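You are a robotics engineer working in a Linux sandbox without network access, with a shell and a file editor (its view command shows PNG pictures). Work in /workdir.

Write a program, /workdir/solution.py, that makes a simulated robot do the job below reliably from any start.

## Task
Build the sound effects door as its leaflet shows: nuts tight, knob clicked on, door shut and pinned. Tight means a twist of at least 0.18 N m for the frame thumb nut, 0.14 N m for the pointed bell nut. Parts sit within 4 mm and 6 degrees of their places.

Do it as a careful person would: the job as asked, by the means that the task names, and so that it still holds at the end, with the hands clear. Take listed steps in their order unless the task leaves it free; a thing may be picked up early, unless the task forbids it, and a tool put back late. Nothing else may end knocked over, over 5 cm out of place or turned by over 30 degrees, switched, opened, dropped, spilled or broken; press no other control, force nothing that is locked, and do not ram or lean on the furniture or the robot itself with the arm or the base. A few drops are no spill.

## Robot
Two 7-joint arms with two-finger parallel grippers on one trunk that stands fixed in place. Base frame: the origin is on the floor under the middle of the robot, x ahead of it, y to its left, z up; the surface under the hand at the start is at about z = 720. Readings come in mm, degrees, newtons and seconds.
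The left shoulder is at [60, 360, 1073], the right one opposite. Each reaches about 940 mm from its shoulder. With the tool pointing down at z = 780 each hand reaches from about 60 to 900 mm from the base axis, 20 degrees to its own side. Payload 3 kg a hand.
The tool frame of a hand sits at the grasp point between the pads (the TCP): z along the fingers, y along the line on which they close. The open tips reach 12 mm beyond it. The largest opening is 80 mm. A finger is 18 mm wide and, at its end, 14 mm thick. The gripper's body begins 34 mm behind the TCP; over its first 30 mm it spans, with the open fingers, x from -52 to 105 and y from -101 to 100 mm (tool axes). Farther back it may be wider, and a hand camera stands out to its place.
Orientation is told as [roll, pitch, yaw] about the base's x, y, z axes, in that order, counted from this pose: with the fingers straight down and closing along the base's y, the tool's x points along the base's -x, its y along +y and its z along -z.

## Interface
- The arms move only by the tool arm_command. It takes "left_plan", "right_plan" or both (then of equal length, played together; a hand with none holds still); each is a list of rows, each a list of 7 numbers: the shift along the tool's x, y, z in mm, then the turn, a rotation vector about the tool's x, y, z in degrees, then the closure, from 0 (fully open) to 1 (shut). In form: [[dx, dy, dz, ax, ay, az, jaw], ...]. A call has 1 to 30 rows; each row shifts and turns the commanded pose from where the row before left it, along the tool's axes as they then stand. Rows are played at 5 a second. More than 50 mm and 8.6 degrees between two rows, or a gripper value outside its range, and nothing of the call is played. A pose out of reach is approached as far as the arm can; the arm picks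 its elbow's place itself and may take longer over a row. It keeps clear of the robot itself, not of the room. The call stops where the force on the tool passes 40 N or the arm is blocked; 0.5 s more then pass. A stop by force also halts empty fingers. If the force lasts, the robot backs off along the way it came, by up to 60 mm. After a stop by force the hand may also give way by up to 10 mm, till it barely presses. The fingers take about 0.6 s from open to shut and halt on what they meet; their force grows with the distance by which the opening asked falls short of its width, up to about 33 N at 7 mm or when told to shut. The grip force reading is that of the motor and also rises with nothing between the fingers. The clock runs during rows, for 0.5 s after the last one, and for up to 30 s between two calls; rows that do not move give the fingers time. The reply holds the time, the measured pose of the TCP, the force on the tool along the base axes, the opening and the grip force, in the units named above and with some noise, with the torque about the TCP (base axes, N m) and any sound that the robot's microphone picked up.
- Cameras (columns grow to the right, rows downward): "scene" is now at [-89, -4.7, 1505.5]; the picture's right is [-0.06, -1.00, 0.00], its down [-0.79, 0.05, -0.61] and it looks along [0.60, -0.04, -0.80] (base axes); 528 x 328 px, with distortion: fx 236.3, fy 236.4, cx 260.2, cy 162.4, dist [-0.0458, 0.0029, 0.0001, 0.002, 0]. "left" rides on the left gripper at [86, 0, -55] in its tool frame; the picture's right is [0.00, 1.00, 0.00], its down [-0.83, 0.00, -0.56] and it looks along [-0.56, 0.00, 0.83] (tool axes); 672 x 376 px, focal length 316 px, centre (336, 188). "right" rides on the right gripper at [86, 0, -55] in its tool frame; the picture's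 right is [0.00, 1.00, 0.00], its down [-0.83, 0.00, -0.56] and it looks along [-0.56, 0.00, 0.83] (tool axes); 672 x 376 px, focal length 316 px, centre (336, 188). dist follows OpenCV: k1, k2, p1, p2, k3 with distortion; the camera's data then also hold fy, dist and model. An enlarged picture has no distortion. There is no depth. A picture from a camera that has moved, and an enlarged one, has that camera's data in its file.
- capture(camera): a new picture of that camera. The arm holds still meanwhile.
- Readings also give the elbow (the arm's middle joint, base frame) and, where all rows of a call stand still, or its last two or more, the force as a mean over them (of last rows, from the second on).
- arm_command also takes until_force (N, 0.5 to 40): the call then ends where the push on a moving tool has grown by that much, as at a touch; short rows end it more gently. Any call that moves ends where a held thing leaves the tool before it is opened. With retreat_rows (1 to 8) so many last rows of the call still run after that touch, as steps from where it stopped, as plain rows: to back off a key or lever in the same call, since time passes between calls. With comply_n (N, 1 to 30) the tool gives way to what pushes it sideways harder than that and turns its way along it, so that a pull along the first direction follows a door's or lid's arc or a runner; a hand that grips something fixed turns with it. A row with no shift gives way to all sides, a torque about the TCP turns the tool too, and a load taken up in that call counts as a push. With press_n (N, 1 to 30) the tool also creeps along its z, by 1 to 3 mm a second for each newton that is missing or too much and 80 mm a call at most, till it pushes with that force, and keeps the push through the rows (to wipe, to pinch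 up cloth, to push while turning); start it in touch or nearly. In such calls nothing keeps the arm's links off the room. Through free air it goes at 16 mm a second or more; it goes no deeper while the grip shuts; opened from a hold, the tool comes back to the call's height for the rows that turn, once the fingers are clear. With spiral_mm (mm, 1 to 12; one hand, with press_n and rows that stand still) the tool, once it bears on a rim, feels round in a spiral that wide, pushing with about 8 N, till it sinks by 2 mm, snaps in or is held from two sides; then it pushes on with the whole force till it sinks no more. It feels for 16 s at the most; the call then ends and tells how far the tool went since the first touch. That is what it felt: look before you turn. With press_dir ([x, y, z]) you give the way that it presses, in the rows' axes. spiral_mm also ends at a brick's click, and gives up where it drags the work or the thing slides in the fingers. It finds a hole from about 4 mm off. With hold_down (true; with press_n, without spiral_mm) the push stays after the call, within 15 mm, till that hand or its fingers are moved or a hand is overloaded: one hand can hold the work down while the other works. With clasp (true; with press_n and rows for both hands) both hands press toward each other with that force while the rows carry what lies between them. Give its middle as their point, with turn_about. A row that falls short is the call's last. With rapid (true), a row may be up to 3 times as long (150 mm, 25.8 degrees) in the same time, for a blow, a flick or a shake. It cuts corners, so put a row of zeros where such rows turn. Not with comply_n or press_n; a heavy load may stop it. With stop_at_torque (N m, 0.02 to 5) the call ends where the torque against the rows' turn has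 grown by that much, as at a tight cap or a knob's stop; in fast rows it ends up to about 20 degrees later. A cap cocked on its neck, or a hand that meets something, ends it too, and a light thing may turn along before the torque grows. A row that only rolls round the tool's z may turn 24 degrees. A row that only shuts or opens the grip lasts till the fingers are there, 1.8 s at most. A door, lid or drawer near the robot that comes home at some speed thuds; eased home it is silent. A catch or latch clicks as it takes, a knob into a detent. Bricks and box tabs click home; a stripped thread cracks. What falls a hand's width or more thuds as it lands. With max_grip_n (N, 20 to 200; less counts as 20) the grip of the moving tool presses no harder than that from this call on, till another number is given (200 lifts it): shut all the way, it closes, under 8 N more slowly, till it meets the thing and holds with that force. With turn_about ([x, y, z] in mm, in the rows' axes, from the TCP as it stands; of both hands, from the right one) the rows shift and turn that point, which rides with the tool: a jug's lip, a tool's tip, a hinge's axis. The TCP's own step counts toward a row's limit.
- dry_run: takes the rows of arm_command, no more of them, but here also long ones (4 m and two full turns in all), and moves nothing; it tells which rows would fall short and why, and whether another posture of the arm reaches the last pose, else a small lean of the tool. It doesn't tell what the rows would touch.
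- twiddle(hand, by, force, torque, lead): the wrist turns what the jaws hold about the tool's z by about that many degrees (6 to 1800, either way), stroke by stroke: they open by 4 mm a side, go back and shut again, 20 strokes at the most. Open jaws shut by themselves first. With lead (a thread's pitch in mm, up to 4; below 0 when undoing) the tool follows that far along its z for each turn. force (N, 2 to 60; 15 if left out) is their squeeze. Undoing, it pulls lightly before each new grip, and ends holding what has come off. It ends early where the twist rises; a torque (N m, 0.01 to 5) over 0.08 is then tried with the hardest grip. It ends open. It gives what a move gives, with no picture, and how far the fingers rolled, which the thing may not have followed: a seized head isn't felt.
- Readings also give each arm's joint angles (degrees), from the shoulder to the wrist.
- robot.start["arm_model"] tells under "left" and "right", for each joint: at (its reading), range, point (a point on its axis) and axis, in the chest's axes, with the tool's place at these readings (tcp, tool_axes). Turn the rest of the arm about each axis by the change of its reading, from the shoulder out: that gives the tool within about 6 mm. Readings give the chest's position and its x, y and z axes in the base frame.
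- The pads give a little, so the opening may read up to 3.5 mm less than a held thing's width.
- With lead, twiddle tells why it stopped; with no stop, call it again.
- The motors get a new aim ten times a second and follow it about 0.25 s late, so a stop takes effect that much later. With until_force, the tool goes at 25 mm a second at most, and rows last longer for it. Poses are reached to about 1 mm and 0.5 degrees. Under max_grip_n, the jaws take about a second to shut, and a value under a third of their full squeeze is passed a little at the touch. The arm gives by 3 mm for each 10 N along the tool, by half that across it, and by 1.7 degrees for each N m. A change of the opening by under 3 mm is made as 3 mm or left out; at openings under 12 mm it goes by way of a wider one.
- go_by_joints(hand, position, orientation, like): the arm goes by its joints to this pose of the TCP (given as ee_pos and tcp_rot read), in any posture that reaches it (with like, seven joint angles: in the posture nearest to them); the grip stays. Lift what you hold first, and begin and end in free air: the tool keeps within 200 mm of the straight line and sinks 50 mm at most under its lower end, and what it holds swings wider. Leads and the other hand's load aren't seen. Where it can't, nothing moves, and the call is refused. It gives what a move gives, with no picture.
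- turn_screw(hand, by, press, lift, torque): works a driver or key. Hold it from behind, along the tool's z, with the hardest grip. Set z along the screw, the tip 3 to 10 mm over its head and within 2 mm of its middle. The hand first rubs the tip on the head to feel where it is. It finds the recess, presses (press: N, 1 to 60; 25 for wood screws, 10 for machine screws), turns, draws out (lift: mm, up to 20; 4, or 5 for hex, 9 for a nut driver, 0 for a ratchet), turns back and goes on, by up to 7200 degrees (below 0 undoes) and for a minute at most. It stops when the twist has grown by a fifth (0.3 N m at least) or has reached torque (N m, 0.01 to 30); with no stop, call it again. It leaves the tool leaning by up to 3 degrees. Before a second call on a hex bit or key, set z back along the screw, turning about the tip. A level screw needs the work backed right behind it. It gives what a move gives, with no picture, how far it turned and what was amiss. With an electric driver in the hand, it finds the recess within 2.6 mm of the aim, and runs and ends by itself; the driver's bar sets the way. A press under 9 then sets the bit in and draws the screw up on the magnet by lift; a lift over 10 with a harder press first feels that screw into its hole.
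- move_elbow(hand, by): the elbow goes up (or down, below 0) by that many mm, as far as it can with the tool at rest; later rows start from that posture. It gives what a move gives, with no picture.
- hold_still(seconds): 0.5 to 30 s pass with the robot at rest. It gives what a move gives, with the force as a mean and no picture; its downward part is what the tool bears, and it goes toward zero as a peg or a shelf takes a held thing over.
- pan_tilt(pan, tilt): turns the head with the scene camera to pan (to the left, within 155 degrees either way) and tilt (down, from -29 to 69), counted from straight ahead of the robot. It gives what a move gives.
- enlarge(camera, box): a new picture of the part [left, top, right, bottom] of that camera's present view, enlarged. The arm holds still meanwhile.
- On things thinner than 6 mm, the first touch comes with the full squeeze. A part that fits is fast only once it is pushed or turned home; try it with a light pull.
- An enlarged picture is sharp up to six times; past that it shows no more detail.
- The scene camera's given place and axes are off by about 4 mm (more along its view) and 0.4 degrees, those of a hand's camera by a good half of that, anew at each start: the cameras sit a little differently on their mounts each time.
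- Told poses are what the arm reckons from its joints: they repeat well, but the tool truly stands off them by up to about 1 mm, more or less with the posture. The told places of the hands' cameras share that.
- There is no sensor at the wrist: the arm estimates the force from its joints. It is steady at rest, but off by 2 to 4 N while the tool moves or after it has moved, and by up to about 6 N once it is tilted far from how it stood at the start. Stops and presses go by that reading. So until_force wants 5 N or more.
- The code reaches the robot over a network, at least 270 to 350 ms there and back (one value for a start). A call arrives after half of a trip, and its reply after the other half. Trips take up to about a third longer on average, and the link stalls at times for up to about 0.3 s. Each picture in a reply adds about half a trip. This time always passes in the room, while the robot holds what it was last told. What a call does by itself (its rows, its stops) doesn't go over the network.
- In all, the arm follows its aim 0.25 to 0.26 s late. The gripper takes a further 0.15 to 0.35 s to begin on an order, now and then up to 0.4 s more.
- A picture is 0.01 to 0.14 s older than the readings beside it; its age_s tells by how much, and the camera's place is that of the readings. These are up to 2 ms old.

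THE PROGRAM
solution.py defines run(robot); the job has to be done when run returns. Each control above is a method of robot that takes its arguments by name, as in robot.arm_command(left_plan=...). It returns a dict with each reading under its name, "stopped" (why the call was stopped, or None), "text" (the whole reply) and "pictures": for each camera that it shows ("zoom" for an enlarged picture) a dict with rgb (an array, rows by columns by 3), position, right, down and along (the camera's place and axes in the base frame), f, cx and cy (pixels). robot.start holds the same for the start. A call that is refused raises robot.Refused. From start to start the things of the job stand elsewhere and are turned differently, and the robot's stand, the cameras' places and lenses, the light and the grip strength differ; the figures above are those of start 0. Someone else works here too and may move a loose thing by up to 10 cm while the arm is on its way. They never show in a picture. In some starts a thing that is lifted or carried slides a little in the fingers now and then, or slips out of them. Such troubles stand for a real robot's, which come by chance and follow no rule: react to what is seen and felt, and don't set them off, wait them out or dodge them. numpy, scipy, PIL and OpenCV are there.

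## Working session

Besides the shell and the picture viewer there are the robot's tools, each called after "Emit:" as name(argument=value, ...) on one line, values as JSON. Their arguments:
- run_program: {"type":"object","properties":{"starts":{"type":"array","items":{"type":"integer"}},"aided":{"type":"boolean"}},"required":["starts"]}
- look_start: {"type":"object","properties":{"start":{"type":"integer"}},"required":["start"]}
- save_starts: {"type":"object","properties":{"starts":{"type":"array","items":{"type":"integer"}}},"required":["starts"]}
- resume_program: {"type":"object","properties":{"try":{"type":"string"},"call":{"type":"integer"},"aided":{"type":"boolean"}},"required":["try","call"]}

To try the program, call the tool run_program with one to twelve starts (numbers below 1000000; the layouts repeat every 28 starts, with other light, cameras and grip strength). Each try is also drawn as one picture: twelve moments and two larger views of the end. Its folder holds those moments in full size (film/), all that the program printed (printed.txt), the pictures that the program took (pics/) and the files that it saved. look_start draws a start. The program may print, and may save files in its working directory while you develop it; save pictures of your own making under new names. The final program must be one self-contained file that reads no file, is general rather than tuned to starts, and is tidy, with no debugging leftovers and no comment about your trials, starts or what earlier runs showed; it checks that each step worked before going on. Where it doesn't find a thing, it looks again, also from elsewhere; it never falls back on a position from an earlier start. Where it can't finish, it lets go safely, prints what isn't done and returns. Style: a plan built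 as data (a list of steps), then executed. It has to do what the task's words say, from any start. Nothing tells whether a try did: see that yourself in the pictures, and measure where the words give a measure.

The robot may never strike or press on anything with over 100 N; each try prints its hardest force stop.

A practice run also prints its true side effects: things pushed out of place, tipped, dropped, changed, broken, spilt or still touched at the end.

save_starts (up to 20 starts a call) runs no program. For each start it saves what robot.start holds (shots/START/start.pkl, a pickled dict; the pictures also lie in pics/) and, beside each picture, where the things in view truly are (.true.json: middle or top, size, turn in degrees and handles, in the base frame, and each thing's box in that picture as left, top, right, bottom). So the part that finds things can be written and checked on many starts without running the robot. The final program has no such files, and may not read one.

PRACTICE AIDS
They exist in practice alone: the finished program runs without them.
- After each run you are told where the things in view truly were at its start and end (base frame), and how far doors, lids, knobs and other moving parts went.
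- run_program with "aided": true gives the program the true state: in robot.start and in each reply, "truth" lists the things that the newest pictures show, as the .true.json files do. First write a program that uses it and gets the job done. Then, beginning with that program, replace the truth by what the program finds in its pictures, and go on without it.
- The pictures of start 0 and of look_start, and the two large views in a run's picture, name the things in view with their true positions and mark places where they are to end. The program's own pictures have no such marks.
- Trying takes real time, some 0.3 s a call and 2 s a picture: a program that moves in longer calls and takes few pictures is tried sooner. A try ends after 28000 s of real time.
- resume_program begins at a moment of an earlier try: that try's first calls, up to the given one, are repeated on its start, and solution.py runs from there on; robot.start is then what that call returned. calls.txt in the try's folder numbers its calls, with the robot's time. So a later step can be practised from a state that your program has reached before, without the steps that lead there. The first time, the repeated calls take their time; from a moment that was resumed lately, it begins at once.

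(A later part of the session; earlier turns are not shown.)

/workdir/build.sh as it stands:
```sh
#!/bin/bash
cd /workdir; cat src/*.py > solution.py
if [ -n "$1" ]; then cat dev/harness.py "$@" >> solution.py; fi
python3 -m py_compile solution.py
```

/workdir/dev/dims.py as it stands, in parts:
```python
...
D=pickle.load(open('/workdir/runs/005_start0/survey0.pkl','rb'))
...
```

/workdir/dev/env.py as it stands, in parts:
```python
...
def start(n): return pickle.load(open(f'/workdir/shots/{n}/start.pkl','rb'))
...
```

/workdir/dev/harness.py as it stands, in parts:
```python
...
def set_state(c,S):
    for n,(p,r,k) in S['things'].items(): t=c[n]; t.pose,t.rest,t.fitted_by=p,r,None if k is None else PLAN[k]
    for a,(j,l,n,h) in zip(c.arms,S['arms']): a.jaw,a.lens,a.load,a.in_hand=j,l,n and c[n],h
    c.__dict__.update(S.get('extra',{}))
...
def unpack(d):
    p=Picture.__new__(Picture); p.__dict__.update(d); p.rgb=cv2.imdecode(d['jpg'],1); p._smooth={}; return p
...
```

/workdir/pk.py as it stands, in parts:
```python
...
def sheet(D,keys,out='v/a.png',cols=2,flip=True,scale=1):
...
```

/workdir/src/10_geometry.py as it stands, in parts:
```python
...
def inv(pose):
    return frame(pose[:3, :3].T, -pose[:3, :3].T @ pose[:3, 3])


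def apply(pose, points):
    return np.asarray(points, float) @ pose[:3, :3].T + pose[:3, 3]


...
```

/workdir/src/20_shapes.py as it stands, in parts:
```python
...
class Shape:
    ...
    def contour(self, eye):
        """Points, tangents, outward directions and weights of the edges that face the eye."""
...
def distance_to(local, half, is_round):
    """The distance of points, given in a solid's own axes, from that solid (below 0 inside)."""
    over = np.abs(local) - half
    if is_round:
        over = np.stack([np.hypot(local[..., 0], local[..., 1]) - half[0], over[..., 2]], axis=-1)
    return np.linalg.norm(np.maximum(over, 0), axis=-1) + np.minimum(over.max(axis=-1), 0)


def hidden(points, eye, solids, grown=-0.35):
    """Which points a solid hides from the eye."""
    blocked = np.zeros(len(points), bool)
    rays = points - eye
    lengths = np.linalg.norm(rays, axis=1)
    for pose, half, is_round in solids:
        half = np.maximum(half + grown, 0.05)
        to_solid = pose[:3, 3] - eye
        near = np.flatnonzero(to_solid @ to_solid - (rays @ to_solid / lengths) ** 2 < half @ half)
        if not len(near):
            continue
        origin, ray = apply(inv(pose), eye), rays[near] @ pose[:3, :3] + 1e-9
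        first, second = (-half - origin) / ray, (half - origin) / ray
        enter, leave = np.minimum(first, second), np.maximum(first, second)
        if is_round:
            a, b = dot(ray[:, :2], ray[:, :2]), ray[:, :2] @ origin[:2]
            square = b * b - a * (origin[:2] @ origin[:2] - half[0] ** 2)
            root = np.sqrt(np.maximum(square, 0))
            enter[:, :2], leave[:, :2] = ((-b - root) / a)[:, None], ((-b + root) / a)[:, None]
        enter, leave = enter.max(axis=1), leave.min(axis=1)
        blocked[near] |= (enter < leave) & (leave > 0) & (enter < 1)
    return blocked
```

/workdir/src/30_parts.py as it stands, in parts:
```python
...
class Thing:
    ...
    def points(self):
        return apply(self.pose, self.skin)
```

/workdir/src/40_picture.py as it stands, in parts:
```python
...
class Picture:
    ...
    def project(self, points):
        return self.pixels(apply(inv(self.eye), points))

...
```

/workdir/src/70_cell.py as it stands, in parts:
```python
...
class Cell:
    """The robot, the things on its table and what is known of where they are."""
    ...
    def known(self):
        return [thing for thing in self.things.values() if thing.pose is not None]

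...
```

```bash
cd /workdir && cat src/75_choice.py src/80_skills.py src/90_plan.py
```

```text
# ---------------------------------------------------------------- choosing hands, grips and viewpoints

STAND_OFF, LIFT, HOVER = 75.0, 55.0, 9.0
HAND_OVER_COST, GOOD_ENOUGH = 1.0, 3.0


@dataclass(eq=False)
class Stand:
    """An arm with a grip at a part, whose axes are counted anew by a symmetry."""
    arm: Arm
    grip: Grip
    symmetry: np.ndarray = None
    postures: np.ndarray = None
    cost: float = 0.0


@dataclass
class Way:
    """The stands in which a part is held in turn, and the meetings at which it changes hands."""
    stands: list
    meetings: list
    cost: float


def stands(cell, part, grips, path):
    """For each arm and grip the best stand on a path of tool poses, a function of the tool's pose in the part."""
    cases = list(itertools.product(grips, part.symmetries))
    paths = np.array([path(symmetry @ grip.tool) for grip, symmetry in cases])
    best = {}
    for arm in cell.arms:
        room = cell.room(arm.other.solids(arm.other.parked, loaded=False), without=[part])
        postures, costs = arm.rate(room, paths, [grip.opening for grip, _ in cases])
        for i in np.argsort(-costs):
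            if np.isfinite(costs[i]):
                best[arm, cases[i][0]] = Stand(arm, *cases[i], postures[i], costs[i] + cases[i][0].cost / 2)
    return list(best.values())


def picks(cell, part, pose, grips):
    return stands(cell, part, grips,
                  lambda tool: [pose @ tool @ shift(0, 0, -STAND_OFF), pose @ tool, shift(0, 0, LIFT) @ pose @ tool])


def placings(cell, step):
    part, seat = cell[step.part], step.seat(cell)
    lead_in, home = seat @ shift(0, 0, step.depth + HOVER) @ shift(step.lead_in), seat @ shift(0, 0, step.drop)
    grips = [grip for grip in grips_for(part.kind) if grip.tilt < step.tilt + 1 and abs(grip.tool[2, 1]) < 0.5]
    return stands(cell, part, grips, lambda tool: [lead_in @ tool, home @ tool, home @ tool @ shift(0, 0, -STAND_OFF)])


def meeting(cell, part, giver, taker):
    """Postures in which one stand can hand a part to another, or None."""
    spin = partners(part.kind, giver.grip)[taker.grip]
    tools = {giver.arm: giver.grip.tool, taker.arm: spin @ taker.grip.tool}
    middle = np.mean([tool[:3, 3] for tool in tools.values()], axis=0)
    turns = Rotation.random(1500, random_state=0).as_matrix()
    inward = {arm: unit([0.4, -np.sign(arm.shoulder[1]), -0.8]) for arm in tools}
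    awkward = sum(angle_between(turns @ tool[:3, 2], inward[arm]) ** 2 for arm, tool in tools.items())
    turned = np.array([frame(rotation) @ shift(-middle) for rotation in turns[np.argsort(awkward)[:40]]])
    room = cell.room(without=[part])
    for z, x, y in itertools.product((890, 970, 1070), (430, 520), (0, 130, -130)):
        poses = shift(x, y, z) @ turned
        poses = poses[room.clearance(carry(poses, part.shape.solids), 40) >= 40]
        if not len(poses):
            continue
        rated = [arm.rate(room, np.stack([poses @ tool @ shift(0, 0, -STAND_OFF), poses @ tool], axis=1), 60)
                 for arm, tool in tools.items()]
        costs = rated[0][1] + rated[1][1]
        for i in np.argsort(costs)[:4]:
            if costs[i] < 1.5 and arms_apart(giver.arm, rated[0][0][i], rated[1][0][i]):
                return rated[0][0][i], rated[1][0][i], spin
    return None


def arms_apart(arm, postures, others):
    """Whether each arm's links keep well clear of the whole other arm."""
    return all(Room(skin(every(a.solids(own, loaded=False)), 25.0)).clearance(a.other.link_solids(theirs), 40).min() >= 40
               for a, own, theirs in ((arm, postures, others), (arm.other, others, postures)))


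def best_way(cell, part, starts, ends):
    """The cheapest way from one of the starts to one of the ends, with up to two changes of hands."""
    ways = [Way([start, end], [], start.cost + end.cost) for start in starts for end in ends
            if start.arm is end.arm and start.grip is end.grip]
    best = min(ways, key=lambda way: way.cost, default=Way([], [], np.inf))
    chains = []
    for start, end in itertools.product(starts, ends):
        cost = start.cost + end.cost + HAND_OVER_COST
        if cost < best.cost and start.arm is not end.arm and end.grip in partners(part.kind, start.grip):
            chains.append(Way([start, end], [], cost))
        if cost + HAND_OVER_COST < best.cost and start.arm is end.arm:
            between = [grip for grip in partners(part.kind, start.grip) if grip in partners(part.kind, end.grip)]
            chains += [Way([start, Stand(start.arm.other, grip), end], [], cost + HAND_OVER_COST + grip.cost)
                       for grip in between if end.grip in partners(part.kind, grip)]
    for way in sorted(chains, key=lambda way: way.cost)[:5]:
        way.meetings = [meeting(cell, part, *pair) for pair in zip(way.stands, way.stands[1:])]
        if all(way.meetings):
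            return way
    return best


def way_to_fit(cell, step):
    part = cell[step.part]
    return best_way(cell, part, picks(cell, part, part.pose, grips_for(part.kind)), placings(cell, step))


@contextlib.contextmanager
def supposing(things):
    """Whatever is done to the poses of these things meanwhile is undone afterwards."""
    kept = [(thing, thing.pose) for thing in things]
    try:
        yield
    finally:
        for thing, pose in kept:
            thing.pose = pose


@contextlib.contextmanager
def foreseeing(cell, step):
    """The table as it will be when this step's turn has come."""
    with supposing(cell.things.values()):
        for earlier in PLAN[:PLAN.index(step)]:
            if not cell[earlier.part].fitted_by:
                cell[earlier.part].pose = earlier.seat(cell)
        yield


def free_spots(cell, part):
    """Poses in which a part could rest on the bare table, the roomiest and handiest first."""
    yaws = [0] if part.kind in ROUND and abs(part.rest[2, 2]) > 0.9 else range(0, 360, 30)
    spots = np.array([on_table(x, y, yaw) for x in range(340, 760, 25) for y in range(-500, 501, 25) for yaw in yaws])
    outline = apply(part.rest, part.skin[::max(1, len(part.skin) // 40)]) * (1, 1, 0)
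    points = np.einsum("nij,kj->nki", spots[:, :3, :3], outline) + spots[:, None, :3, 3]
    others = np.vstack([thing.points()[::3] for thing in cell.known() if thing is not part])
    room = cKDTree(others[:, :2]).query(points[..., :2], distance_upper_bound=70)[0].min(axis=1)
    to_plinth = np.linalg.norm(spots[:, :2, 3] - cell["plinth"].pose[:2, 3], axis=1)
    costs = (np.maximum(70 - room, 0) / 30 + np.maximum(230 - to_plinth, 0) / 60
             + np.hypot(spots[:, 0, 3] - 480, spots[:, 1, 3] / 2) / 150)
    costs += np.random.default_rng(0).uniform(0, 0.6, len(costs))
    usable = np.flatnonzero((room > 22) & cell.bare(points).all(axis=1))
    return spots[usable[np.argsort(costs[usable])]] @ part.rest


def way_to_better_spot(cell, step):
    """A way to a spot from which the part can be fitted when its turn has come, and that spot."""
    part = cell[step.part]
    starts = picks(cell, part, part.pose, grips_for(part.kind))
    with foreseeing(cell, step):
        ends = placings(cell, step)
    best, least = (None, None), np.inf
    for pose in free_spots(cell, part)[:24 if starts else 0]:
        with foreseeing(cell, step):
            later = best_way(cell, part, picks(cell, part, pose, grips_for(part.kind)), ends).cost
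        if later < least:
            way = best_way(cell, part, starts, picks(cell, part, pose, grips_for(part.kind)))
            if way.cost + 2 * later < least:
                best, least = (way, pose), way.cost + 2 * later
        if least < min(start.cost for start in starts) + 2.5:
            break
    return best


def aim(target, side, elevation, distance):
    """The pose of a camera that looks at a target from a side."""
    along = -heading(side) * np.cos(np.radians(elevation)) - Z * np.sin(np.radians(elevation))
    right = heading(side + 90)
    return frame(np.array([right, np.cross(along, right), along]).T, target - distance * along)


def viewpoint(cell, arm, eyes, costs, keep_off):
    """The best posture for one of the camera poses, turned any way about its view, and its cost."""
    order = np.argsort(costs)
    order = order[np.isfinite(np.take(costs, order))]
    room, rolls = cell.room(keep_off), [turn(Z, roll) @ inv(LENS) for roll in range(0, 360, 45)]
    best, least = None, np.inf
    for first in range(0, len(order), 12):
        if costs[order[first]] + 0.4 > least:
            break
        batch = np.repeat(order[first:first + 12], len(rolls))
        tools = np.array([eyes[i] @ rolls[k % len(rolls)] for k, i in enumerate(batch)])
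        roomy = np.flatnonzero(room.clearance(hand_solids(tools, 80), 35) >= 35)
        if len(roomy):
            postures, rated = arm.rate(room, tools[roomy, None], 80)
            rated += np.take(costs, batch[roomy]) + np.abs(postures[:, 0] - arm.joints).max(axis=1) / 400
            if rated.min() < least:
                best, least = postures[rated.argmin(), 0], rated.min()
    return best, least


def watch_post(cell, step, stand):
    """A posture in which the other hand sees where a hovering part meets its place, from another side."""
    worker, part = stand.arm, cell[step.part]
    with supposing([part]):
        part.pose = step.seat(cell) @ shift(0, 0, step.depth + HOVER) @ stand.symmetry
        tool, groups = part.pose @ inv(worker.in_hand), []
        for mark in apply(part.pose, step.marks):
            for points in (part.points(), np.vstack([thing.points() for thing in cell.built()])):
                groups.append(points[np.argsort(np.linalg.norm(points - mark, axis=1))[:60]])
        solids = [solid for thing in cell.known() for solid in thing.solids()]
    solids += single(hand_solids(tool[None], worker.opening) + worker.link_solids(stand.postures[1]))
    points = np.vstack(groups)
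    middle = points.mean(axis=0)
    own_view = unit(middle - (tool @ LENS)[:3, 3])
    eyes, costs = [], []
    for side, elevation in itertools.product(range(0, 360, 20), (12, 25, 40, 55)):
        eye = aim(middle, side, elevation, 230)
        shown = 1 - hidden(points, eye[:3, 3], solids, -0.8).reshape(len(groups), -1).mean(axis=1).max()
        cost = 4 * max(0.45 - shown, 0) + abs(eye[:3, 2] @ own_view) ** 4 if shown > 0.08 else np.inf
        eyes += [eye, eye @ shift(0, 0, -90)]
        costs += [cost, cost + 0.3]
    return viewpoint(cell, worker.other, eyes, costs, worker.solids(stand.postures))[0]


# ---------------------------------------------------------------- handling parts


def look_at(cell, arm, part):
    """Measures a part with a hand's camera, and tells whether it is where it was thought to be."""
    picture = arm.capture()
    closer = cell.enlarge(picture, part.points().mean(axis=0), 80) if part.kind in ROUND else []
    return not cell.measure([picture] + closer, [part])


def close_on(arm, part, grip):
    tool = part.pose @ grip.tool
    arm.glide(tool @ shift(0, 0, -25))
    arm.glide(tool, 4, until_force=7)
    arm.set_opening(0)
    if not grip.width - 5 < arm.opening < grip.width + 2:
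        raise Trouble(f"the {arm.side} hand has not got the {part.name}")
    arm.load, arm.in_hand = part, inv(grip.tool)


def let_go(arm, grip):
    arm.load = None
    arm.set_opening(grip.opening)
    arm.glide(arm.pose @ shift(0, 0, -STAND_OFF), 10)


def check_hold(cell, arm):
    if not look_at(cell, arm, arm.load):
        raise Trouble(f"the {arm.load.name} is not seen in the {arm.side} hand")


def pick_up(cell, part, stand):
    arm = stand.arm
    arm.other.park()
    arm.set_opening(stand.grip.opening)
    arm.travel(stand.postures[0])
    part.spin(stand.symmetry)
    if not look_at(cell, arm, part):
        raise Trouble(f"the {part.name} is not where it was")
    close_on(arm, part, stand.grip)
    arm.glide(shift(0, 0, LIFT) @ arm.pose, 8)
    check_hold(cell, arm)


def hand_over(cell, part, giver, taker, postures):
    giving, taking, spin = postures
    taker.arm.park()
    giver.arm.travel(giving[1])
    check_hold(cell, giver.arm)
    taker.arm.set_opening(taker.grip.opening)
    taker.arm.travel(taking[0])
    giver.arm.in_hand = giver.arm.in_hand @ spin
    part.spin(spin)
    if not look_at(cell, taker.arm, part):
        raise Trouble(f"the {taker.arm.side} hand does not see the {part.name}")
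    close_on(taker.arm, part, taker.grip)
    let_go(giver.arm, giver.grip)
    giver.arm.park()
    check_hold(cell, taker.arm)


def fetch(cell, part, way):
    """Brings a part into the last hand of a way, and returns that stand."""
    pick_up(cell, part, way.stands[0])
    for giver, taker, postures in zip(way.stands, way.stands[1:], way.meetings):
        hand_over(cell, part, giver, taker, postures)
    return way.stands[-1]


def move_to_better_spot(cell, step):
    part = cell[step.part]
    way, pose = way_to_better_spot(cell, step)
    if not way:
        raise Trouble(f"no way is found to bring the {part.name} within reach")
    spot = pose @ inv(part.rest)
    stand = fetch(cell, part, way)
    arm = stand.arm
    arm.travel(stand.postures[2])
    check_hold(cell, arm)
    tool = pose @ stand.symmetry @ inv(arm.in_hand)
    arm.glide(shift(0, 0, 8) @ tool)
    arm.line(shift(0, 0, -2) @ tool, 1.5, until_force=5)
    let_go(arm, stand.grip)
    part.pose, part.rest = pose @ stand.symmetry, inv(spot) @ pose @ stand.symmetry
    if not look_at(cell, arm, part):
        raise Trouble(f"the {part.name} has not stayed where it was put")


# ---------------------------------------------------------------- fitting parts


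class Fitting:
    """The work on one step, from the moment when a hand holds its part."""

    def __init__(self, cell, step, stand):
        self.cell, self.step, self.stand = cell, step, stand
        self.arm, self.part = stand.arm, cell[step.part]

    def tool(self, height, aside=(0, 0, 0)):
        """The tool's pose with the part so high over its seat."""
        over = shift(np.add(aside, height * Z))
        return self.step.seat(self.cell) @ over @ self.stand.symmetry @ inv(self.arm.in_hand)

    def height(self):
        return apply(inv(self.step.seat(self.cell)), self.part.pose[:3, 3])[2]

    def look(self, closely):
        """Measures the part and the frame with both hands' cameras."""
        pictures = []
        for arm in (self.arm, self.arm.other):
            picture = arm.capture()
            pictures.append(picture)
            for mark in apply(self.part.pose, self.step.marks) if closely else ():
                pictures += self.cell.enlarge(picture, mark, 75)
        return self.cell.measure(pictures, [self.part] + self.cell.built(), needed=[self.part, self.cell[self.step.host]])

    def hover(self):
        """Brings the part to just over its place and measures it there."""
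        watching = watch_post(self.cell, self.step, self.stand)
        if watching is None:
            raise Trouble(f"the place of the {self.part.name} cannot be seen")
        self.arm.travel(self.stand.postures[0])
        self.arm.other.travel(watching)
        for closely in (False, True):
            unseen = self.look(closely)
            if unseen:
                raise Trouble(f"the {unseen[0].name} is not where it should be")
            if not closely:
                self.arm.glide(self.tool(self.step.depth + HOVER, self.step.lead_in))
                self.arm.glide(self.tool(self.step.depth + HOVER), 8)

    def enter(self, down_to, force):
        self.arm.glide(self.tool(self.step.depth + 3), 3)
        return self.arm.line(self.tool(down_to), 2, until_force=force)

    def release(self):
        self.part.fitted_by = self.step
        let_go(self.arm, self.stand.grip)

    def lower(self):
        self.enter(self.step.drop or -2.5, 12)
        if self.height() > self.step.drop + 2.5:
            raise Trouble(f"the {self.part.name} does not go in")
        self.release()
        self.part.pose = self.step.seat(self.cell) @ self.stand.symmetry

    def hang(self):
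        self.enter(-2, 12)
        if self.height() > 2.5:
            raise Trouble("the door does not go onto its pintles")
        self.arm.line(self.cell["hinge post"].pose @ shift(PINTLE) @ shift(-KNUCKLE) @ inv(self.arm.in_hand), 2)
        self.release()

    def click(self):
        self.enter(-2, 20)
        self.release()

    def screw(self):
        self.enter(self.step.depth - 4, 6)
        self.part.fitted_by, self.arm.load = self.step, None
        for _ in range(4):
            reply = self.cell.call("twiddle", hand=self.arm.side, by=1800, torque=0.3, lead=1.0)
        self.release()


def fit_part(cell, step):
    way = way_to_fit(cell, step)
    if not way.stands:
        move_to_better_spot(cell, step)
        way = way_to_fit(cell, step)
    fitting = Fitting(cell, step, fetch(cell, cell[step.part], way))
    fitting.hover()
    step.drive(fitting)
    if fitting.look(True):
        raise Trouble(f"the {step.part} is not seen in its place")
    fitting.arm.other.park()


def calibrate(cell, arm):
    """Finds how a hand's camera sits on its mount, from the hand's fingers and two views of the plinth."""
    plinth, mount = cell["plinth"], Unknown(np.eye(4), (3, 3, 3, 0.3, 0.3, 0.3))
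    chain, views, earlier = cell.chain(plinth, {}, arm.side), [], []
    arm.other.park()
    arm.set_opening(80)
    for _ in range(2):
        eyes = [aim(plinth.pose[:3, 3], side, 60, 260) for side in range(0, 360, 30)]
        costs = [sum(2 * max(eye[:2, 2] @ other[:2, 2], 0) / 0.25 for other in earlier) for eye in eyes]
        posture = viewpoint(cell, arm, eyes, costs, arm.other.solids(arm.other.joints))[0]
        arm.travel(posture)
        picture = arm.capture()
        earlier.append(picture.eye)
        error = Unknown(np.eye(4), np.divide(STANCE_ERROR, 2))
        views.append((picture, [picture.stance, error, LENS, mount], picture.blockers, [(plinth.shape, chain)]))
    for side in (46, -46):
        for finger in cell.enlarge(picture, apply(picture.stance, (0, side, 3)), 30):
            views.append((finger, [LENS, mount], [], [(open_fingers(), [np.eye(4)])]))
    fit(views[2:], [], reaches=(5, 3, 1.5, 0.7))
    fit(views, [], reaches=(5, 2.5, 1.2, 0.7))
    arm.lens, plinth.pose = LENS @ mount.pose, chain_pose(chain)


# ---------------------------------------------------------------- the plan


@dataclass(eq=False)
class Step:
    """One part to be fitted. It goes in along its own -z."""
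    part: str
    host: str                       # what it is fitted to
    seat: object                    # its final pose, as a function of the cell
    depth: float                    # how far it goes in from the first contact
    marks: tuple                    # its points that make that contact
    drive: object = Fitting.lower   # how it is taken home
    tilt: float = 120               # how far the tool may lean from the part's axis
    lead_in: tuple = (0, 0, 35)     # from where it comes to hover over its seat
    drop: float = 0                 # how far short of its seat it may be let go
    pivot: tuple = (0, 0, 0)        # round which point it has play once it is in
    play: tuple = (0.5, 0.5, 1.5, 1, 1, 0.01)


def on(host, pose):
    return lambda cell: cell[host].pose @ pose


def door_seat(cell):
    return cell["hinge post"].pose @ shift(PINTLE) @ turn(Z, -2) @ shift(-KNUCKLE)


def lintel_seat(cell):
    left, right = (apply(cell[post].pose, POST_HEIGHT * Z) for post in ("hinge post", "latch post"))
    return shift((left + right) / 2) @ turn(Z, azimuth(right - left))


def post_step(part, x):
    return Step(part, "plinth", on("plinth", shift(x, SOCKET_Y, 0)), TENON_LENGTH, ((0, 0, -TENON_LENGTH),),
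                play=(0.3, 0.3, 1.5, 0.7, 0.7, 1))


def nut_step(part, post):
    return Step(part, post, on(post, shift(0, 0, POST_HEIGHT + LINTEL_HEIGHT)),
                STUD_TOP - POST_HEIGHT - LINTEL_HEIGHT, ((0, 0, 0),), Fitting.screw, tilt=0)


PLAN = [
    post_step("hinge post", -SOCKET_X),
    post_step("latch post", SOCKET_X),
    Step("door", "hinge post", door_seat, 20.2, (KNUCKLE, KNUCKLE + HINGE_SPACING * Z), Fitting.hang, lead_in=(0, -50, 0),
         pivot=KNUCKLE, play=(0.4, 0.4, 1.5, 0.4, 0.4, 4)),
    Step("knob", "door", on("door", SPINDLE), 9.3, ((0, 0, 0),), Fitting.click, tilt=60),
    Step("pin", "door", on("door", shift(HASP_EYE - PIN_SHANK * Z)), PIN_SHANK, ((0, 0, 0),), tilt=90,
         lead_in=(0, 0, 20), drop=9, pivot=(0, 0, PIN_SHANK), play=(0.5, 0.5, 1.5, 3, 3, 0.01)),
    Step("lintel", "plinth", lintel_seat, STUD_TOP - POST_HEIGHT, ((-SOCKET_X, 0, 0), (SOCKET_X, 0, 0)),
         tilt=20, play=(1, 1, 1.5, 0.5, 0.5, 0.5)),
    nut_step("first nut", "hinge post"),
    nut_step("second nut", "latch post"),
    Step("dome", "lintel", on("lintel", shift(0, 0, 24)), BELL_STUD_TOP - 24, ((0, 0, 0),), tilt=45),
    Step("bell nut", "lintel", on("lintel", shift(0, 0, 42.4)), BELL_STUD_TOP - 42.4, ((0, 0, 0),), Fitting.screw, tilt=0),
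]
```

```bash
cd /workdir && cat dev/harness.py dev/a1.py dev/resume.py dev/env.py dev/p1.py truthtab.py mont.py pk.py
```

```text
# ======== development harness
import pickle, time, zlib, base64, os, traceback
np.set_printoptions(precision=2,suppress=True,linewidth=170)
RESUME=None
class Logged:
    def __init__(s,robot,n=0):
        s._r=robot; s.start=robot.start; s.Refused=robot.Refused; s.log=[]; s.n=n; s.truth={}; s.clock=0; s.note(robot.start)
    def note(s,r):
        s.clock=r.get('clock',s.clock)
        for t in r.get('truth') or []:
            k=t['name']
            if k=='frame thumb nut':
                s.nuts=[q for q in getattr(s,'nuts',[]) if np.linalg.norm(np.subtract(q['centre'],t['centre']))>20]+[t]
            s.truth[k]=t
    def __getattr__(s,n):
        if n=='nuts': raise AttributeError(n)
        def f(**kw):
            s.n+=1
            try: r=getattr(s._r,n)(**kw)
            except s._r.Refused as e:
                print(f'  [{s.n}] REFUSED {n}: {e}'); raise
            s.log.append((s.n,n,kw,{k:v for k,v in r.items() if k not in('pictures','truth')})); s.note(r)
            extra=[l for l in r.get('text','').split('\n') if not l.startswith(('left_','right_','clock','chest','head pan'))]
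            if n not in('capture','enlarge') and (extra or r.get('stopped') or 'until_force' in kw):
                h='left' if 'left_plan' in kw or kw.get('hand')=='left' else 'right'
                if extra or r.get('stopped') or np.linalg.norm(r[h+'_ft_force'])>5: print(f'  [{s.n}] {n} {h} F={r[h+"_ft_force"]} z={r[h+"_ee_pos"][2]} stopped={r.get("stopped")}',*[e for e in extra if str(r.get('stopped')) not in e])
            return r
        return f
TRUE={'door plinth':'plinth','hinge post':'hinge post','latch post':'latch post','small door':'door','lintel':'lintel','bell dome':'dome','locking pin':'pin','china door knob':'knob','frame thumb nut':'nut','pointed bell nut':'bell nut','slotted door rest':'door rest','door leaflet':'leaflet','pin block':'pin block'}
def true_poses(things):
    out={}
    for t in things:
        n=TRUE.get(t['name'])
        if n is None: continue
        x,y,z=t['centre']; T=shift(x,y,720)@turn(Z,t['yaw'])
        if n=='nut': n='second nut' if 'first nut' in out else 'first nut'
        if n=='door': T=T@shift(-2.2,11,0)
        if n=='pin': T=T@turn(Z,180)
        out[n]=T@LAID_OUT['thumb nut' if n.endswith('t nut') or n.endswith('d nut') else n]
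    return out
def hull_bare(cell):
    from scipy.spatial import Delaunay
    D=Delaunay(np.vstack([t.points()[::10,:2] for t in cell.known()]))
    cell.bare=lambda p:D.find_simplex(p[...,:2])>=0
def wtxt(w): return '>'.join(f'{s.arm.side[0]}{s.grip.tilt:.0f}'+(f'@{s.grip.tool[2,3]:.0f}' if s.grip.tool[2,3]>40 or s.grip.tool[2,3]<0 else '') for s in (w.stands if w.meetings else w.stands[:1]))+f' {w.cost:.1f}'
def get_state(c):
    return dict(things={n:(t.pose,t.rest,t.fitted_by and PLAN.index(t.fitted_by)) for n,t in c.things.items()},
                arms=[(a.jaw,a.lens,a.load and a.load.name,a.in_hand) for a in c.arms],
                readings={k:v for k,v in c.readings.items() if k not in('pictures','truth','text')},n=c.robot.n,
                extra={k:v for k,v in c.__dict__.items() if k not in('robot','readings','arms','things','bare')})
def set_state(c,S):
    for n,(p,r,k) in S['things'].items(): t=c[n]; t.pose,t.rest,t.fitted_by=p,r,None if k is None else PLAN[k]
    for a,(j,l,n,h) in zip(c.arms,S['arms']): a.jaw,a.lens,a.load,a.in_hand=j,l,n and c[n],h
    c.__dict__.update(S.get('extra',{}))
def pack(p):
    d={k:v for k,v in p.__dict__.items() if k not in('_smooth','rgb') and not k.startswith('_')}; d['jpg']=cv2.imencode('.jpg',p.rgb,[1,96])[1]; return d
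def unpack(d):
    p=Picture.__new__(Picture); p.__dict__.update(d); p.rgb=cv2.imdecode(d['jpg'],1); p._smooth={}; return p
MEAS=[]; STATES={}
def instrument():
    g=globals(); old_fit=fit; last={}
    def fit2(*a,**k): last['s']=r=old_fit(*a,**k); return r
    g['fit']=fit2; old=Cell.measure
    def measure(c,pictures,things,*a,**k):
        S=get_state(c); before=[t.pose for t in things]; hb=[c.holder(t) and c.holder(t).in_hand for t in things]; t0=time.process_time()
        r=old(c,pictures,things,*a,**k)
        MEAS.append(dict(state=S,after=get_state(c),pictures=[pack(p) for p in pictures],things=[t.name for t in things],shares=last['s']))
        msg=[]
        for t,b,h,s in zip(things,before,hb,last['s']):
            d=twist(c.holder(t).in_hand@inv(h)) if h is not None else twist(inv(b)@t.pose)
            msg.append(f'{t.name}{"*" if h is not None else ""} {s:.2f}'+(' '+str(d.round(1)).replace(' ',',').replace(',,',',').replace(',,',',') if np.abs(d).max()>.45 and (t is things[0] or t.name=='plinth') else ''))
        print(f'  [{c.robot.n}] m{len(MEAS)-1} {pictures[0].camera[0]}{len(pictures)}',' | '.join(msg),'UNSEEN' if r else '')
        return r
    Cell.measure=measure; old_fetch=fetch
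    def fetch2(c,part,way): print(f'  fetch {part.name} {wtxt(way)}'); return old_fetch(c,part,way)
    g['fetch']=fetch2; old_travel=Arm.travel
    def travel(a,goal,*x,**k):
        old_travel(a,goal,*x,**k)
        cl=a.cell.room().clearance(a.link_solids(a.joints),60)[0]
        if cl<35: print('  links clear',cl.round(),'dev',(a.joints-goal).round())
    Arm.travel=travel
def open_cell(robot):
    instrument()
    if RESUME:
        S=pickle.loads(zlib.decompress(base64.b64decode(RESUME))); r=Logged(robot,S['n']); r.start={**S['readings'],**robot.start,'arm_model':S['readings']['arm_model']}
        c=Cell(r); set_state(c,S); return c
    return Cell(Logged(robot))
def mark(c,label):
    STATES[label]=get_state(c); print(f'== {label} call {c.robot.n} t={c.robot.clock:.0f} cpu={time.process_time():.0f}')
def dump(c):
    pickle.dump(dict(meas=MEAS,states=STATES,log=c.robot.log),open('dev.pkl','wb'))
def report(c,st):
    p=c[st.part]; d=twist(inv(st.seat(c))@p.pose); t=c.robot.truth.get({v:k for k,v in TRUE.items()}.get(p.name,'frame thumb nut'))
    print('  seat error',d.round(1),'truth',t and (t['centre'],t['yaw'],t['tilt'],t['foot_top_z']))
LAST=3
def run(robot):
    c=open_cell(robot)
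    try:
        if not RESUME:
            for n,T in true_poses(robot.start['truth']).items(): c[n].pose=T
            hull_bare(c)
            for arm in c.arms[::-1]: calibrate(c,arm); print(arm.side,twist(inv(LENS)@arm.lens))
            for st in PLAN:
                with foreseeing(c,st): w=way_to_fit(c,st)
                if w.cost>GOOD_ENOUGH: mark(c,'move '+st.part); move_to_better_spot(c,st)
        else: hull_bare(c)
        for st in PLAN[:LAST]:
            if c[st.part].fitted_by: continue
            mark(c,st.part); fit_part(c,st); report(c,st)
        mark(c,'end')
    except Exception: traceback.print_exc(file=__import__('sys').stdout)
    finally: dump(c)
import sys,pickle,zlib,base64,glob
d=glob.glob(f'/workdir/runs/{sys.argv[1]}*')[0]; S=pickle.load(open(d+'/dev.pkl','rb'))['states'][sys.argv[2]]
open('/workdir/solution.py','a').write(f'\nRESUME={base64.b64encode(zlib.compress(pickle.dumps(S)))!r}\n'); print(d.split('/')[-1],'call',S['n'])
import sys,glob,pickle,time; sys.path.append('/workdir')
for _f in sorted(glob.glob('/workdir/src/*.py')): exec(compile(open(_f).read(),_f,'exec'))
np.set_printoptions(precision=2,suppress=True,linewidth=170)
from pk import sheet
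_s=open('/workdir/dev/dims.py').read(); exec(_s[_s.index('def overlay'):])
def start(n): return pickle.load(open(f'/workdir/shots/{n}/start.pkl','rb'))
exec(open('/workdir/dev/harness.py').read())
def repic(d):
    p=Picture.__new__(Picture); p.__dict__.update(d); p._smooth={}; return p
def shot_things(s):
    import truthtab; return truthtab.things(s)
exec(open('/workdir/dev/env.py').read())
class Fake:
    def __init__(s,n): s.start=start(n)
for n in map(int,sys.argv[1:]):
    c=Cell(Fake(n))
    for name,T in true_poses(shot_things(n)).items(): c[name].pose=T
    hull_bare(c); out=[];t=time.process_time(); mv=[]
    for st in PLAN:
        part=c[st.part]
        if part.pose is None: continue
        with foreseeing(c,st): w=way_to_fit(c,st)
        if w.cost>GOOD_ENOUGH:
            w2,pose=way_to_better_spot(c,st)
            mv.append(f'[{st.part} {w.cost:.1f}: '+(wtxt(w2)+f' to {pose[:2,3].round()}]' if w2 else 'NONE]'))
            if w2: part.pose=pose
    for st in PLAN:
        part=c[st.part]
        if part.pose is None: continue
        out.append(wtxt(way_to_fit(c,st)))
        part.pose=st.seat(c); part.fitted_by=st
    print(f'{n:2d}',' | '.join(out),'\n     ',*mv,'%.0fs'%(time.process_time()-t),flush=True)
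import json,glob
import numpy as np
def things(s):
    T={}
    for c in ['scene','left','right']:
        for t in json.load(open(f'/workdir/shots/{s}/pics/000_{c}.true.json'))['things']:
            T[(t['name'],tuple(t['centre']))]=t
    return list(T.values())
if __name__=='__main__':
  names=['door plinth','hinge post','latch post','lintel','small door','slotted door rest','door leaflet','pin block']
  print('   '+' '.join(f'{n[:17]:>17}' for n in names))
  for s in range(28):
    T=things(s)
    row=[]
    for n in names:
        t=[t for t in T if t['name']==n]
        row.append('%5d,%5d,%5d'%(t[0]['centre'][0],t[0]['centre'][1],t[0]['yaw']) if t else ' '*17)
    print('%2d'%s,' '.join(row))
  names=['bell dome','china door knob','frame thumb nut','pointed bell nut','locking pin']
  for s in range(28):
    T=things(s)
    row=[]
    for n in names:
        for t in [t for t in T if t['name']==n]:
          row.append('%s %4d,%4d,%3d t%d'%(n[:5],*t['centre'],t['tilt']))
    print('%2d'%s,' | '.join(row))
  import collections
  print(collections.Counter((t['name'],tuple(t['size']),t['tilt'],tuple(t['foot_top_z'])) for s in range(28) for t in things(s)))
import sys,cv2,glob,numpy as np
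def mont(files,out,cols=2,flip=False,scale=1,label=True):
    I=[]
    for f in files:
        im=cv2.imread(f)
        if flip: im=im[::-1,::-1].copy()
        if scale!=1: im=cv2.resize(im,None,fx=scale,fy=scale,interpolation=cv2.INTER_CUBIC if scale>1 else cv2.INTER_AREA)
        if label: cv2.putText(im,f.split('/')[-1][:-4],(3,14),0,.5,(0,0,255),1)
        I.append(im)
    H=max(i.shape[0] for i in I);W=max(i.shape[1] for i in I)
    I=[cv2.copyMakeBorder(i,0,H-i.shape[0],0,W-i.shape[1],0) for i in I]
    while len(I)%cols: I.append(I[0]*0)
    cv2.imwrite(out,np.vstack([np.hstack(I[i:i+cols]) for i in range(0,len(I),cols)]))
if __name__=='__main__':
    import argparse
    a=argparse.ArgumentParser();a.add_argument('files',nargs='+');a.add_argument('-o',default='v/a.png');a.add_argument('-c',type=int,default=2);a.add_argument('-f',action='store_true');a.add_argument('-s',type=float,default=1)
    a=a.parse_args(); mont(a.files,a.o,a.c,a.f,a.s)
import sys,pickle,cv2,numpy as np
def sheet(D,keys,out='v/a.png',cols=2,flip=True,scale=1):
    I=[]
    for k in keys:
        im=D[k]['rgb'][:,:,::-1]
        if flip: im=im[::-1,::-1]
        im=im.copy()
        if scale!=1: im=cv2.resize(im,None,fx=scale,fy=scale,interpolation=cv2.INTER_CUBIC if scale>1 else cv2.INTER_AREA)
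        cv2.putText(im,str(k),(3,14),0,.5,(0,0,255),1); I.append(im)
    H=max(i.shape[0] for i in I);W=max(i.shape[1] for i in I)
    I=[cv2.copyMakeBorder(i,0,H-i.shape[0],0,W-i.shape[1],0) for i in I]
    while len(I)%cols: I.append(I[0]*0)
    cv2.imwrite(out,np.vstack([np.hstack(I[i:i+cols]) for i in range(0,len(I),cols)]))
if __name__=='__main__':
    D=pickle.load(open(sys.argv[1],'rb'))
    sheet(D,[k for k in D if any(k.startswith(p) for p in sys.argv[3:])],sys.argv[2])
```

View /workdir/start0/pics/000_scene.png

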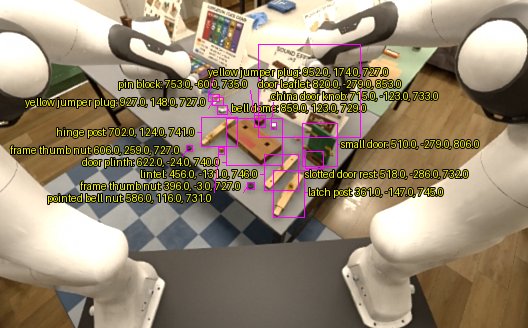

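```bash
cd /workdir && sed -i "/if n=='pin': T=T@turn(Z,180)/d" dev/harness.py && python3 dev/p1.py 13 5 0 && ./build.sh dev/a1.py && ls runs
```

```text
13 l90@151 0.5 | l75@152 0.5 | r0@150 0.1 | l35 0.8 | l90 0.6 | r0 0.5 | l0 0.3 | l0 0.3 | l35 0.4 | r0 0.5 
      [dome inf: l20 1.6 to [590. -50.]] [bell nut inf: r35 1.1 to [ 615. -250.]] 14s
 5 l90@151 0.6 | l75@152 0.6 | l0@150 0.1 | l35 0.6 | r65 0.7 | l0 0.3 | l0 0.3 | l0 0.3 | l0 0.1 | r0 0.6 
      [pin inf: l90 0.7 to [480. -32.]] [bell nut inf: l20 0.8 to [340. 125.]] 21s
 0 l90@151 1.0 | l90@45>r45@153 1.3 | r0@150 0.1 | r35 0.8 | r90 0.4 | r0 0.3 | l0 0.3 | r0 0.3 | l20 0.4 | l0 0.5 
      [pin 3.4: r115 0.3 to [486. 100.]] 14s
003_start0
004_start0
005_start0
006_start0
007_start0
008_start0
```

Emit:
run_program(starts=[13], aided=true)

```text
start 13: the program ran to its end; ended at 48 s after 19 calls; force stops 0; side effects: none; picture: runs/009_start13/film.png
truly, at the start (base frame, mm): door plinth middle [605.0, 102.0, 740.0], turned -156.0 degrees; hinge post middle [698.0, 257.0, 741.0], turned -133.0 degrees; latch post middle [385.0, -38.0, 745.0], turned -137.0 degrees; small door middle [561.0, -169.0, 806.0], turned -131.0 degrees; lintel middle [464.0, -19.0, 746.0], turned -49.0 degrees; bell dome middle [851.0, 95.0, 729.0], turned -31.0 degrees; locking pin middle [808.0, 289.0, 727.0], turned 5.0 degrees; china door knob middle [684.0, -56.0, 733.0], turned -3.0 degrees; frame thumb nut middle [414.0, 120.0, 727.0], turned 23.0 degrees; frame thumb nut middle [494.0, 219.0, 727.0], turned 130.0 degrees; pointed bell nut middle [723.0, -14.0, 731.0], turned 11.0 degrees; slotted door rest middle [571.0, -175.0, 732.0], turned -131.0 degrees; pin block middle [788.0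, 46.0, 735.0], turned -135.0 degrees; door leaflet middle [880.0, -157.0, 853.0], turned -148.0 degrees
truly, at the end (base frame, mm): door plinth middle [605.0, 102.0, 740.0], turned -156.0 degrees; hinge post middle [698.0, 257.0, 741.0], turned -133.0 degrees; latch post middle [385.0, -38.0, 745.0], turned -137.0 degrees; small door middle [561.0, -169.0, 806.0], turned -131.0 degrees; lintel middle [464.0, -19.0, 746.0], turned -49.0 degrees; bell dome middle [851.0, 95.0, 729.0], turned -31.0 degrees; locking pin middle [808.0, 289.0, 727.0], turned 5.0 degrees; china door knob middle [684.0, -56.0, 733.0], turned -3.0 degrees; frame thumb nut middle [414.0, 120.0, 727.0], turned 23.0 degrees; frame thumb nut middle [494.0, 219.0, 727.0], turned 130.0 degrees; pointed bell nut middle [723.0, -14.0, 731.0], turned 11.0 degrees; pin block middle [788.0, 46.0, 735.0], turned -135.0 degrees; yellow jumper plug middle [962.0, 254.0, 727.0], turned -135.0 degrees; door leaflet middle [880.0, -157.0, 853.0], turned -148.0 degrees; yellow jumper lead middle [1056.0, 186.0, 723.0]; blue jumper lead middle [1114.0, 243.0, 723.0]
  [1] arm_command left F=[0.9, -0.3, -1.5] z=1100.2 stopped=None left joints allow a turn about the tool's z of: [240.0, -210.0]
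  [2] arm_command right F=[-1.3, -0.6, 2.1] z=918.6 stopped=None right joints allow a turn about the tool's z of: [100.0, -280.0]
  [4] arm_command right F=[-2.2, -0.5, 1.0] z=889.7 stopped=None right joints allow a turn about the tool's z of: [40.0, -320.0]
right [ 0.77 -0.15 -1.11  0.07  0.16  0.08]
  [8] arm_command right F=[-0.4, 1.1, 0.6] z=1098.0 stopped=None right joints allow a turn about the tool's z of: [210.0, -240.0]
  [9] arm_command left F=[0.5, -0.3, -1.0] z=925.2 stopped=None left joints allow a turn about the tool's z of: [240.0, -120.0]
  [11] arm_command left F=[0.5, -0.6, -0.3] z=918.4 stopped=None left joints allow a turn about the tool's z of: [170.0, -190.0]
left [-0.35 -2.06  0.44  0.    0.04  0.04]
== move dome call 14 t=30 cpu=7
  fetch dome l20 1.6
  [15] arm_command left F=[0.5, -0.4, 0.3] z=918.6 stopped=None left joints allow a turn about the tool's z of: [170.0, -190.0]
  [16] arm_command left F=[1.2, 1.3, -2.8] z=805.8 stopped=None left joints allow a turn about the tool's z of: [70.0, -300.0]
  [19] m0 l2 dome 0.00 UNSEEN
Traceback (most recent call last):
  File "solution.py", line 1651, in run
    if w.cost>GOOD_ENOUGH: mark(c,'move '+st.part); move_to_better_spot(c,st)
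                                                    ~~~~~~~~~~~~~~~~~~~^^^^^^
  File "solution.py", line 1363, in move_to_better_spot
    stand = fetch(cell, part, way)
  File "solution.py", line 1621, in fetch2
    def fetch2(c,part,way): print(f'  fetch {part.name} {wtxt(way)}'); return old_fetch(c,part,way)
                                                                              ~~~~~~~~~^^^^^^^^^^^^
  File "solution.py", line 1351, in fetch
    pick_up(cell, part, way.stands[0])
    ~~~~~~~^^^^^^^^^^^^^^^^^^^^^^^^^^^
  File "solution.py", line 1326, in pick_up
    raise Trouble(f"the {part.name} is not where it was")
<run_path>.Trouble: the dome is not where it was
```

```bash
cd /workdir && sed -n '/^def overlay/,$p' dev/dims.py && python3 - <<'E'
import pickle,glob
d=pickle.load(open('runs/009_start13/dev.pkl','rb'))
print(d['log'][-4][3]['text'])
E
cat > dev/vm.py <<'E'
# python3 dev/vm.py RUN m1 m2 ... : overlay before (red) / after (green)
exec(open('/workdir/dev/env.py').read())
class Fake:
    def __init__(s): s.start=start(0); s.n=0
def load(run):
    return pickle.load(open(glob.glob(f'/workdir/runs/{run}*')[0]+'/dev.pkl','rb'))
def cell_at(S):
    f=Fake(); f.start={**f.start,**S['readings']}; c=Cell(f); set_state(c,S); return c
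def draw(im,p,c,names,col):
    solids=[s for t in c.known() for s in t.solids()]+p.blockers
    for n in names:
        t=c[n]
        if t.pose is None: continue
        pts,_,w=t.shape.contour(apply(inv(t.pose),p.eye[:3,3])); pts=apply(t.pose,pts)
        pts=pts[~hidden(pts,p.eye[:3,3],solids)]
        for u,v in p.project(pts)[::2]:
            if 0<=u<im.shape[1]-1 and 0<=v<im.shape[0]-1: im[int(round(v)),int(round(u))]=col
def show(D,ids,out='v/a.png',cols=2,scale=1,only=None):
    I={}
    for i in ids:
        m=D['meas'][i]; a,b=cell_at(m['state']),cell_at(m['after'])
        for k,d in enumerate(m['pictures']):
            if only and k not in only: continue
            p=unpack(d); im=p.rgb.copy(); draw(im,p,a,m['things'],(255,0,0)); draw(im,p,b,m['things'],(0,255,0)); I[f'm{i}.{k} {p.camera}']=dict(rgb=im)
    sheet(I,list(I),out,cols,True,scale)
if __name__=='__main__':
    show(load(sys.argv[1]),[int(x) for x in sys.argv[2:]])
E
python3 dev/vm.py 009 0
```

```text
def overlay(picture,eye_chain,items,blockers=(),k=1):
    im=cv2.resize(picture.rgb,None,fx=k,fy=k,interpolation=cv2.INTER_CUBIC)
    solids=list(blockers)+[s for sh,ch in items for s in sh.placed(chain_pose(ch))]
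    for sh,ch in items:
        m=Match(picture,eye_chain,sh,ch,solids,1.0)
        if not len(m.points): continue
        ok=np.any((np.abs(m.misses()[0])<max(1,.35/m.mm))&(m.trust>.3),axis=1)
        for p,o in zip(m.origins,ok):
            x,y=np.round((p+.5)*k-.5).astype(int); im[y,x]=(0,255,255) if o else (255,0,0); im[y-1,x]=im[y,x]; im[y,x-1]=im[y,x]
    return dict(rgb=im)
from scipy.spatial import cKDTree
def dim_slopes(match,build,d,names):
    """pixel motion of each sample per mm of each dimension"""
    eye,pose=chain_pose(match.eye_chain),chain_pose(match.chain); e=apply(inv(pose),eye[:3,3])
    out={}
    p0,t0,_=build(d).contour(e); i0=cKDTree(p0).query(match.points)[1]
    for n in names:
        d2=dict(d); d2[n]+=0.05
        p1,t1,_=build(d2).contour(e)
        j=cKDTree(np.c_[p1,np.abs(t1)*5]).query(np.c_[match.points,np.abs(t0[i0])*5])[1]
        dp=p1[j]-match.points; dp-=dot(dp,t1[j])[:,None]*t1[j]; dp[np.linalg.norm(dp,axis=1)>0.11]=0
        px=match.picture.pixels(apply(inv(eye)@pose,match.points+dp))
        out[n]=dot(px-match.picture.pixels(apply(inv(eye)@pose,match.points)),match.normals)/0.05
    return out
class Rec(dict):
    def __init__(s,d): dict.__init__(s,d); s.used=set()
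    def __getitem__(s,k): s.used.add(k); return dict.__getitem__(s,k)
def cached(build):
    c={}
    def f(d):
        k=tuple(d.values())
        if k not in c: c[k]=build(d)
        return c[k]
    return f
def fit_dims(views,things,d,fixed,reaches=(2,1.5,1,.7,.6),sig=2.0):
    """things: (builder, chain); views: (picture, eye chain, solids, own things)"""
    names=[n for n in d if n not in fixed]; d0=dict(d)
    chains=[v[1] for v in views]+[c for _,c in things]+[c for v in views for _,c in v[3]]
    un=list({id(u):u for c in chains for u in c if isinstance(u,Unknown)}.values())
    col={id(u):slice(6*i,6*i+6) for i,u in enumerate(un)}; n0=6*len(un); N=n0+len(names)
    for reach in reaches:
        cb={};used={}
        for b,_ in list(things)+[t for v in views for t in v[3]]:
            if b not in cb: r=Rec(d); b(r); used[b]=[n for n in names if n in r.used]; cb[b]=cached(b)
        solids=[s for b,c in things for s in cb[b](d).placed(chain_pose(c))]
        M=[(b,Match(P,ec,cb[b](d),c,solids+ex,reach)) for P,ec,ex,own in views for b,c in list(things)+list(own)]
        M=[(m,dim_slopes(m,cb[b],d,used[b])) for b,m in M if len(m.points)>5]
        for narrowing in (.8,.5,.35,.25,.2,.2):
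            A=np.zeros((N,N));g=np.zeros(N)
            for u in un: A[col[id(u)],col[id(u)]]=u.stiffness; g[col[id(u)]]=-u.stiffness@twist(inv(u.guess)@u.pose)
            for i,n in enumerate(names): A[n0+i,n0+i]=1/sig**2; g[n0+i]=-(d[n]-d0[n])/sig**2
            for m,ds in M:
                sl,miss,w=m.equations(narrowing); R=np.zeros((len(miss),N))
                for u,s in sl: R[:,col[id(u)]]+=s
                for n,s in ds.items(): R[:,n0+names.index(n)]=s
                A+=R.T@(R*w[:,None]); g+=R.T@(miss*w)
            st=np.linalg.solve(A,g)
            for u in un: u.pose=u.pose@from_twist(st[col[id(u)]])
            for i,n in enumerate(names): d[n]+=st[n0+i]
            for m,ds in M:
                m.offsets=m.offsets-sum((s*st[n0+names.index(n)] for n,s in ds.items()),np.zeros(len(m.points)))[:,None]
    e=np.sqrt(np.diag(np.linalg.inv(A)))[n0:]
    print('  '.join(f'{n}={d[n]:.2f}'+(f'(±{s:.1f})' if s>.15 else '') for n,s in zip(names,e)))
    return d
clock: 45.3
left_ee_pos: [824.4, 94.6, 805.8]
left_tcp_rot: [0.0, 19.9, 178.8]
left_ft_force: [1.2, 1.3, -2.8]
left_ft_torque: [-0.23, 0.06, -0.05]
left_grip_width: 58.9
left_grip_force: 0.0
left_joint angles: [4.8, 62.6, 21.6, 69.0, -40.5, 36.2, -139.1]
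left_elbow: [372.0, 302.9, 1150.1]
right_ee_pos: [330.0, -519.9, 1098.2]
right_tcp_rot: [0.0, 0.0, 0.1]
right_ft_force: [-0.5, 0.1, 1.2]
right_ft_torque: [-0.01, -0.08, -0.18]
right_grip_width: 80.0
right_grip_force: 0.0
right_joint angles: [-15.4, -45.9, -13.0, 154.0, -9.8, 71.4, -21.5]
right_elbow: [-110.0, -331.9, 1351.1]
left joints allow a turn about the tool's z of: [70.0, -300.0]
chest position: [0.1, -0.0, 1073.0]
chest axes: [[1.0, 0.0, -0.0001], [0.0, 1.0, -0.0001], [0.0001, 0.0001, 1.0]]
head pan, tilt: [5.9, 51.6]
```

View /workdir/v/a.png

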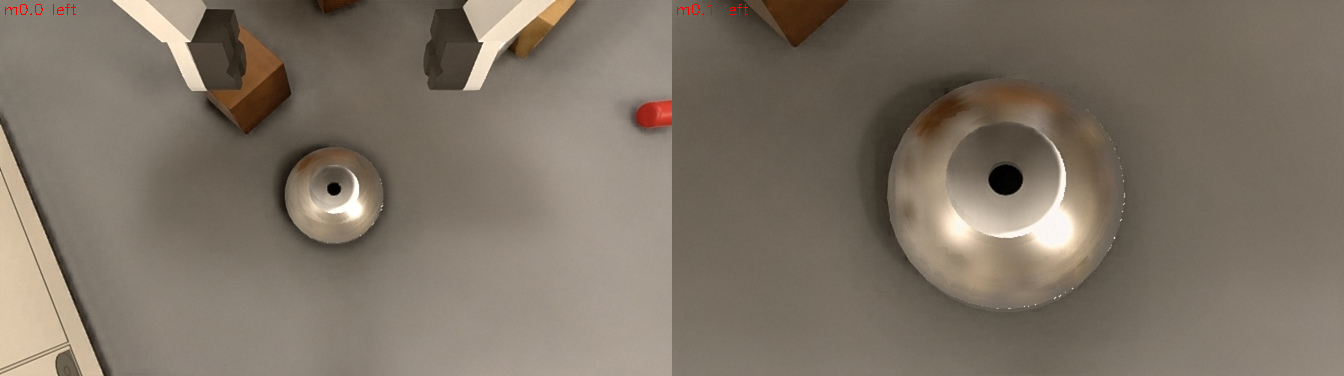

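```bash
cd /workdir && cat > /tmp/t.py <<'E'
exec(open('/workdir/dev/vm.py').read().split("if __name__")[0])
D=load('009'); m=D['meas'][0]; p=unpack(m['pictures'][0]); c=cell_at(m['state'])
pts=c['dome'].points()
for i,s in enumerate(p.blockers):
    h=hidden(pts,p.eye[:3,3],[s]).mean()
    if h: print(i,h,s[1],distance_to(apply(inv(s[0]),p.eye[:3,3]),s[1],s[2]))
E
python3 /tmp/t.py
sed -i 's/blocked\[near\] |= (enter < leave) & (leave > 0) & (enter < 1)/blocked[near] |= (enter < leave) \& (enter > 0) \& (enter < 1)/' src/20_shapes.py; grep -n "blocked\[near\]" src/20_shapes.py; python3 /tmp/t.py
sed -i "s/if not l.startswith(('left_','right_','clock','chest','head pan'))/if not l.startswith(('left_','right_','clock','chest','head pan','left joints allow','right joints allow'))/" dev/harness.py; ./build.sh dev/a1.py
```

```text
3 1.0 [14. 16. 15.] -0.3790049613780866
149:        blocked[near] |= (enter < leave) & (enter > 0) & (enter < 1)
```

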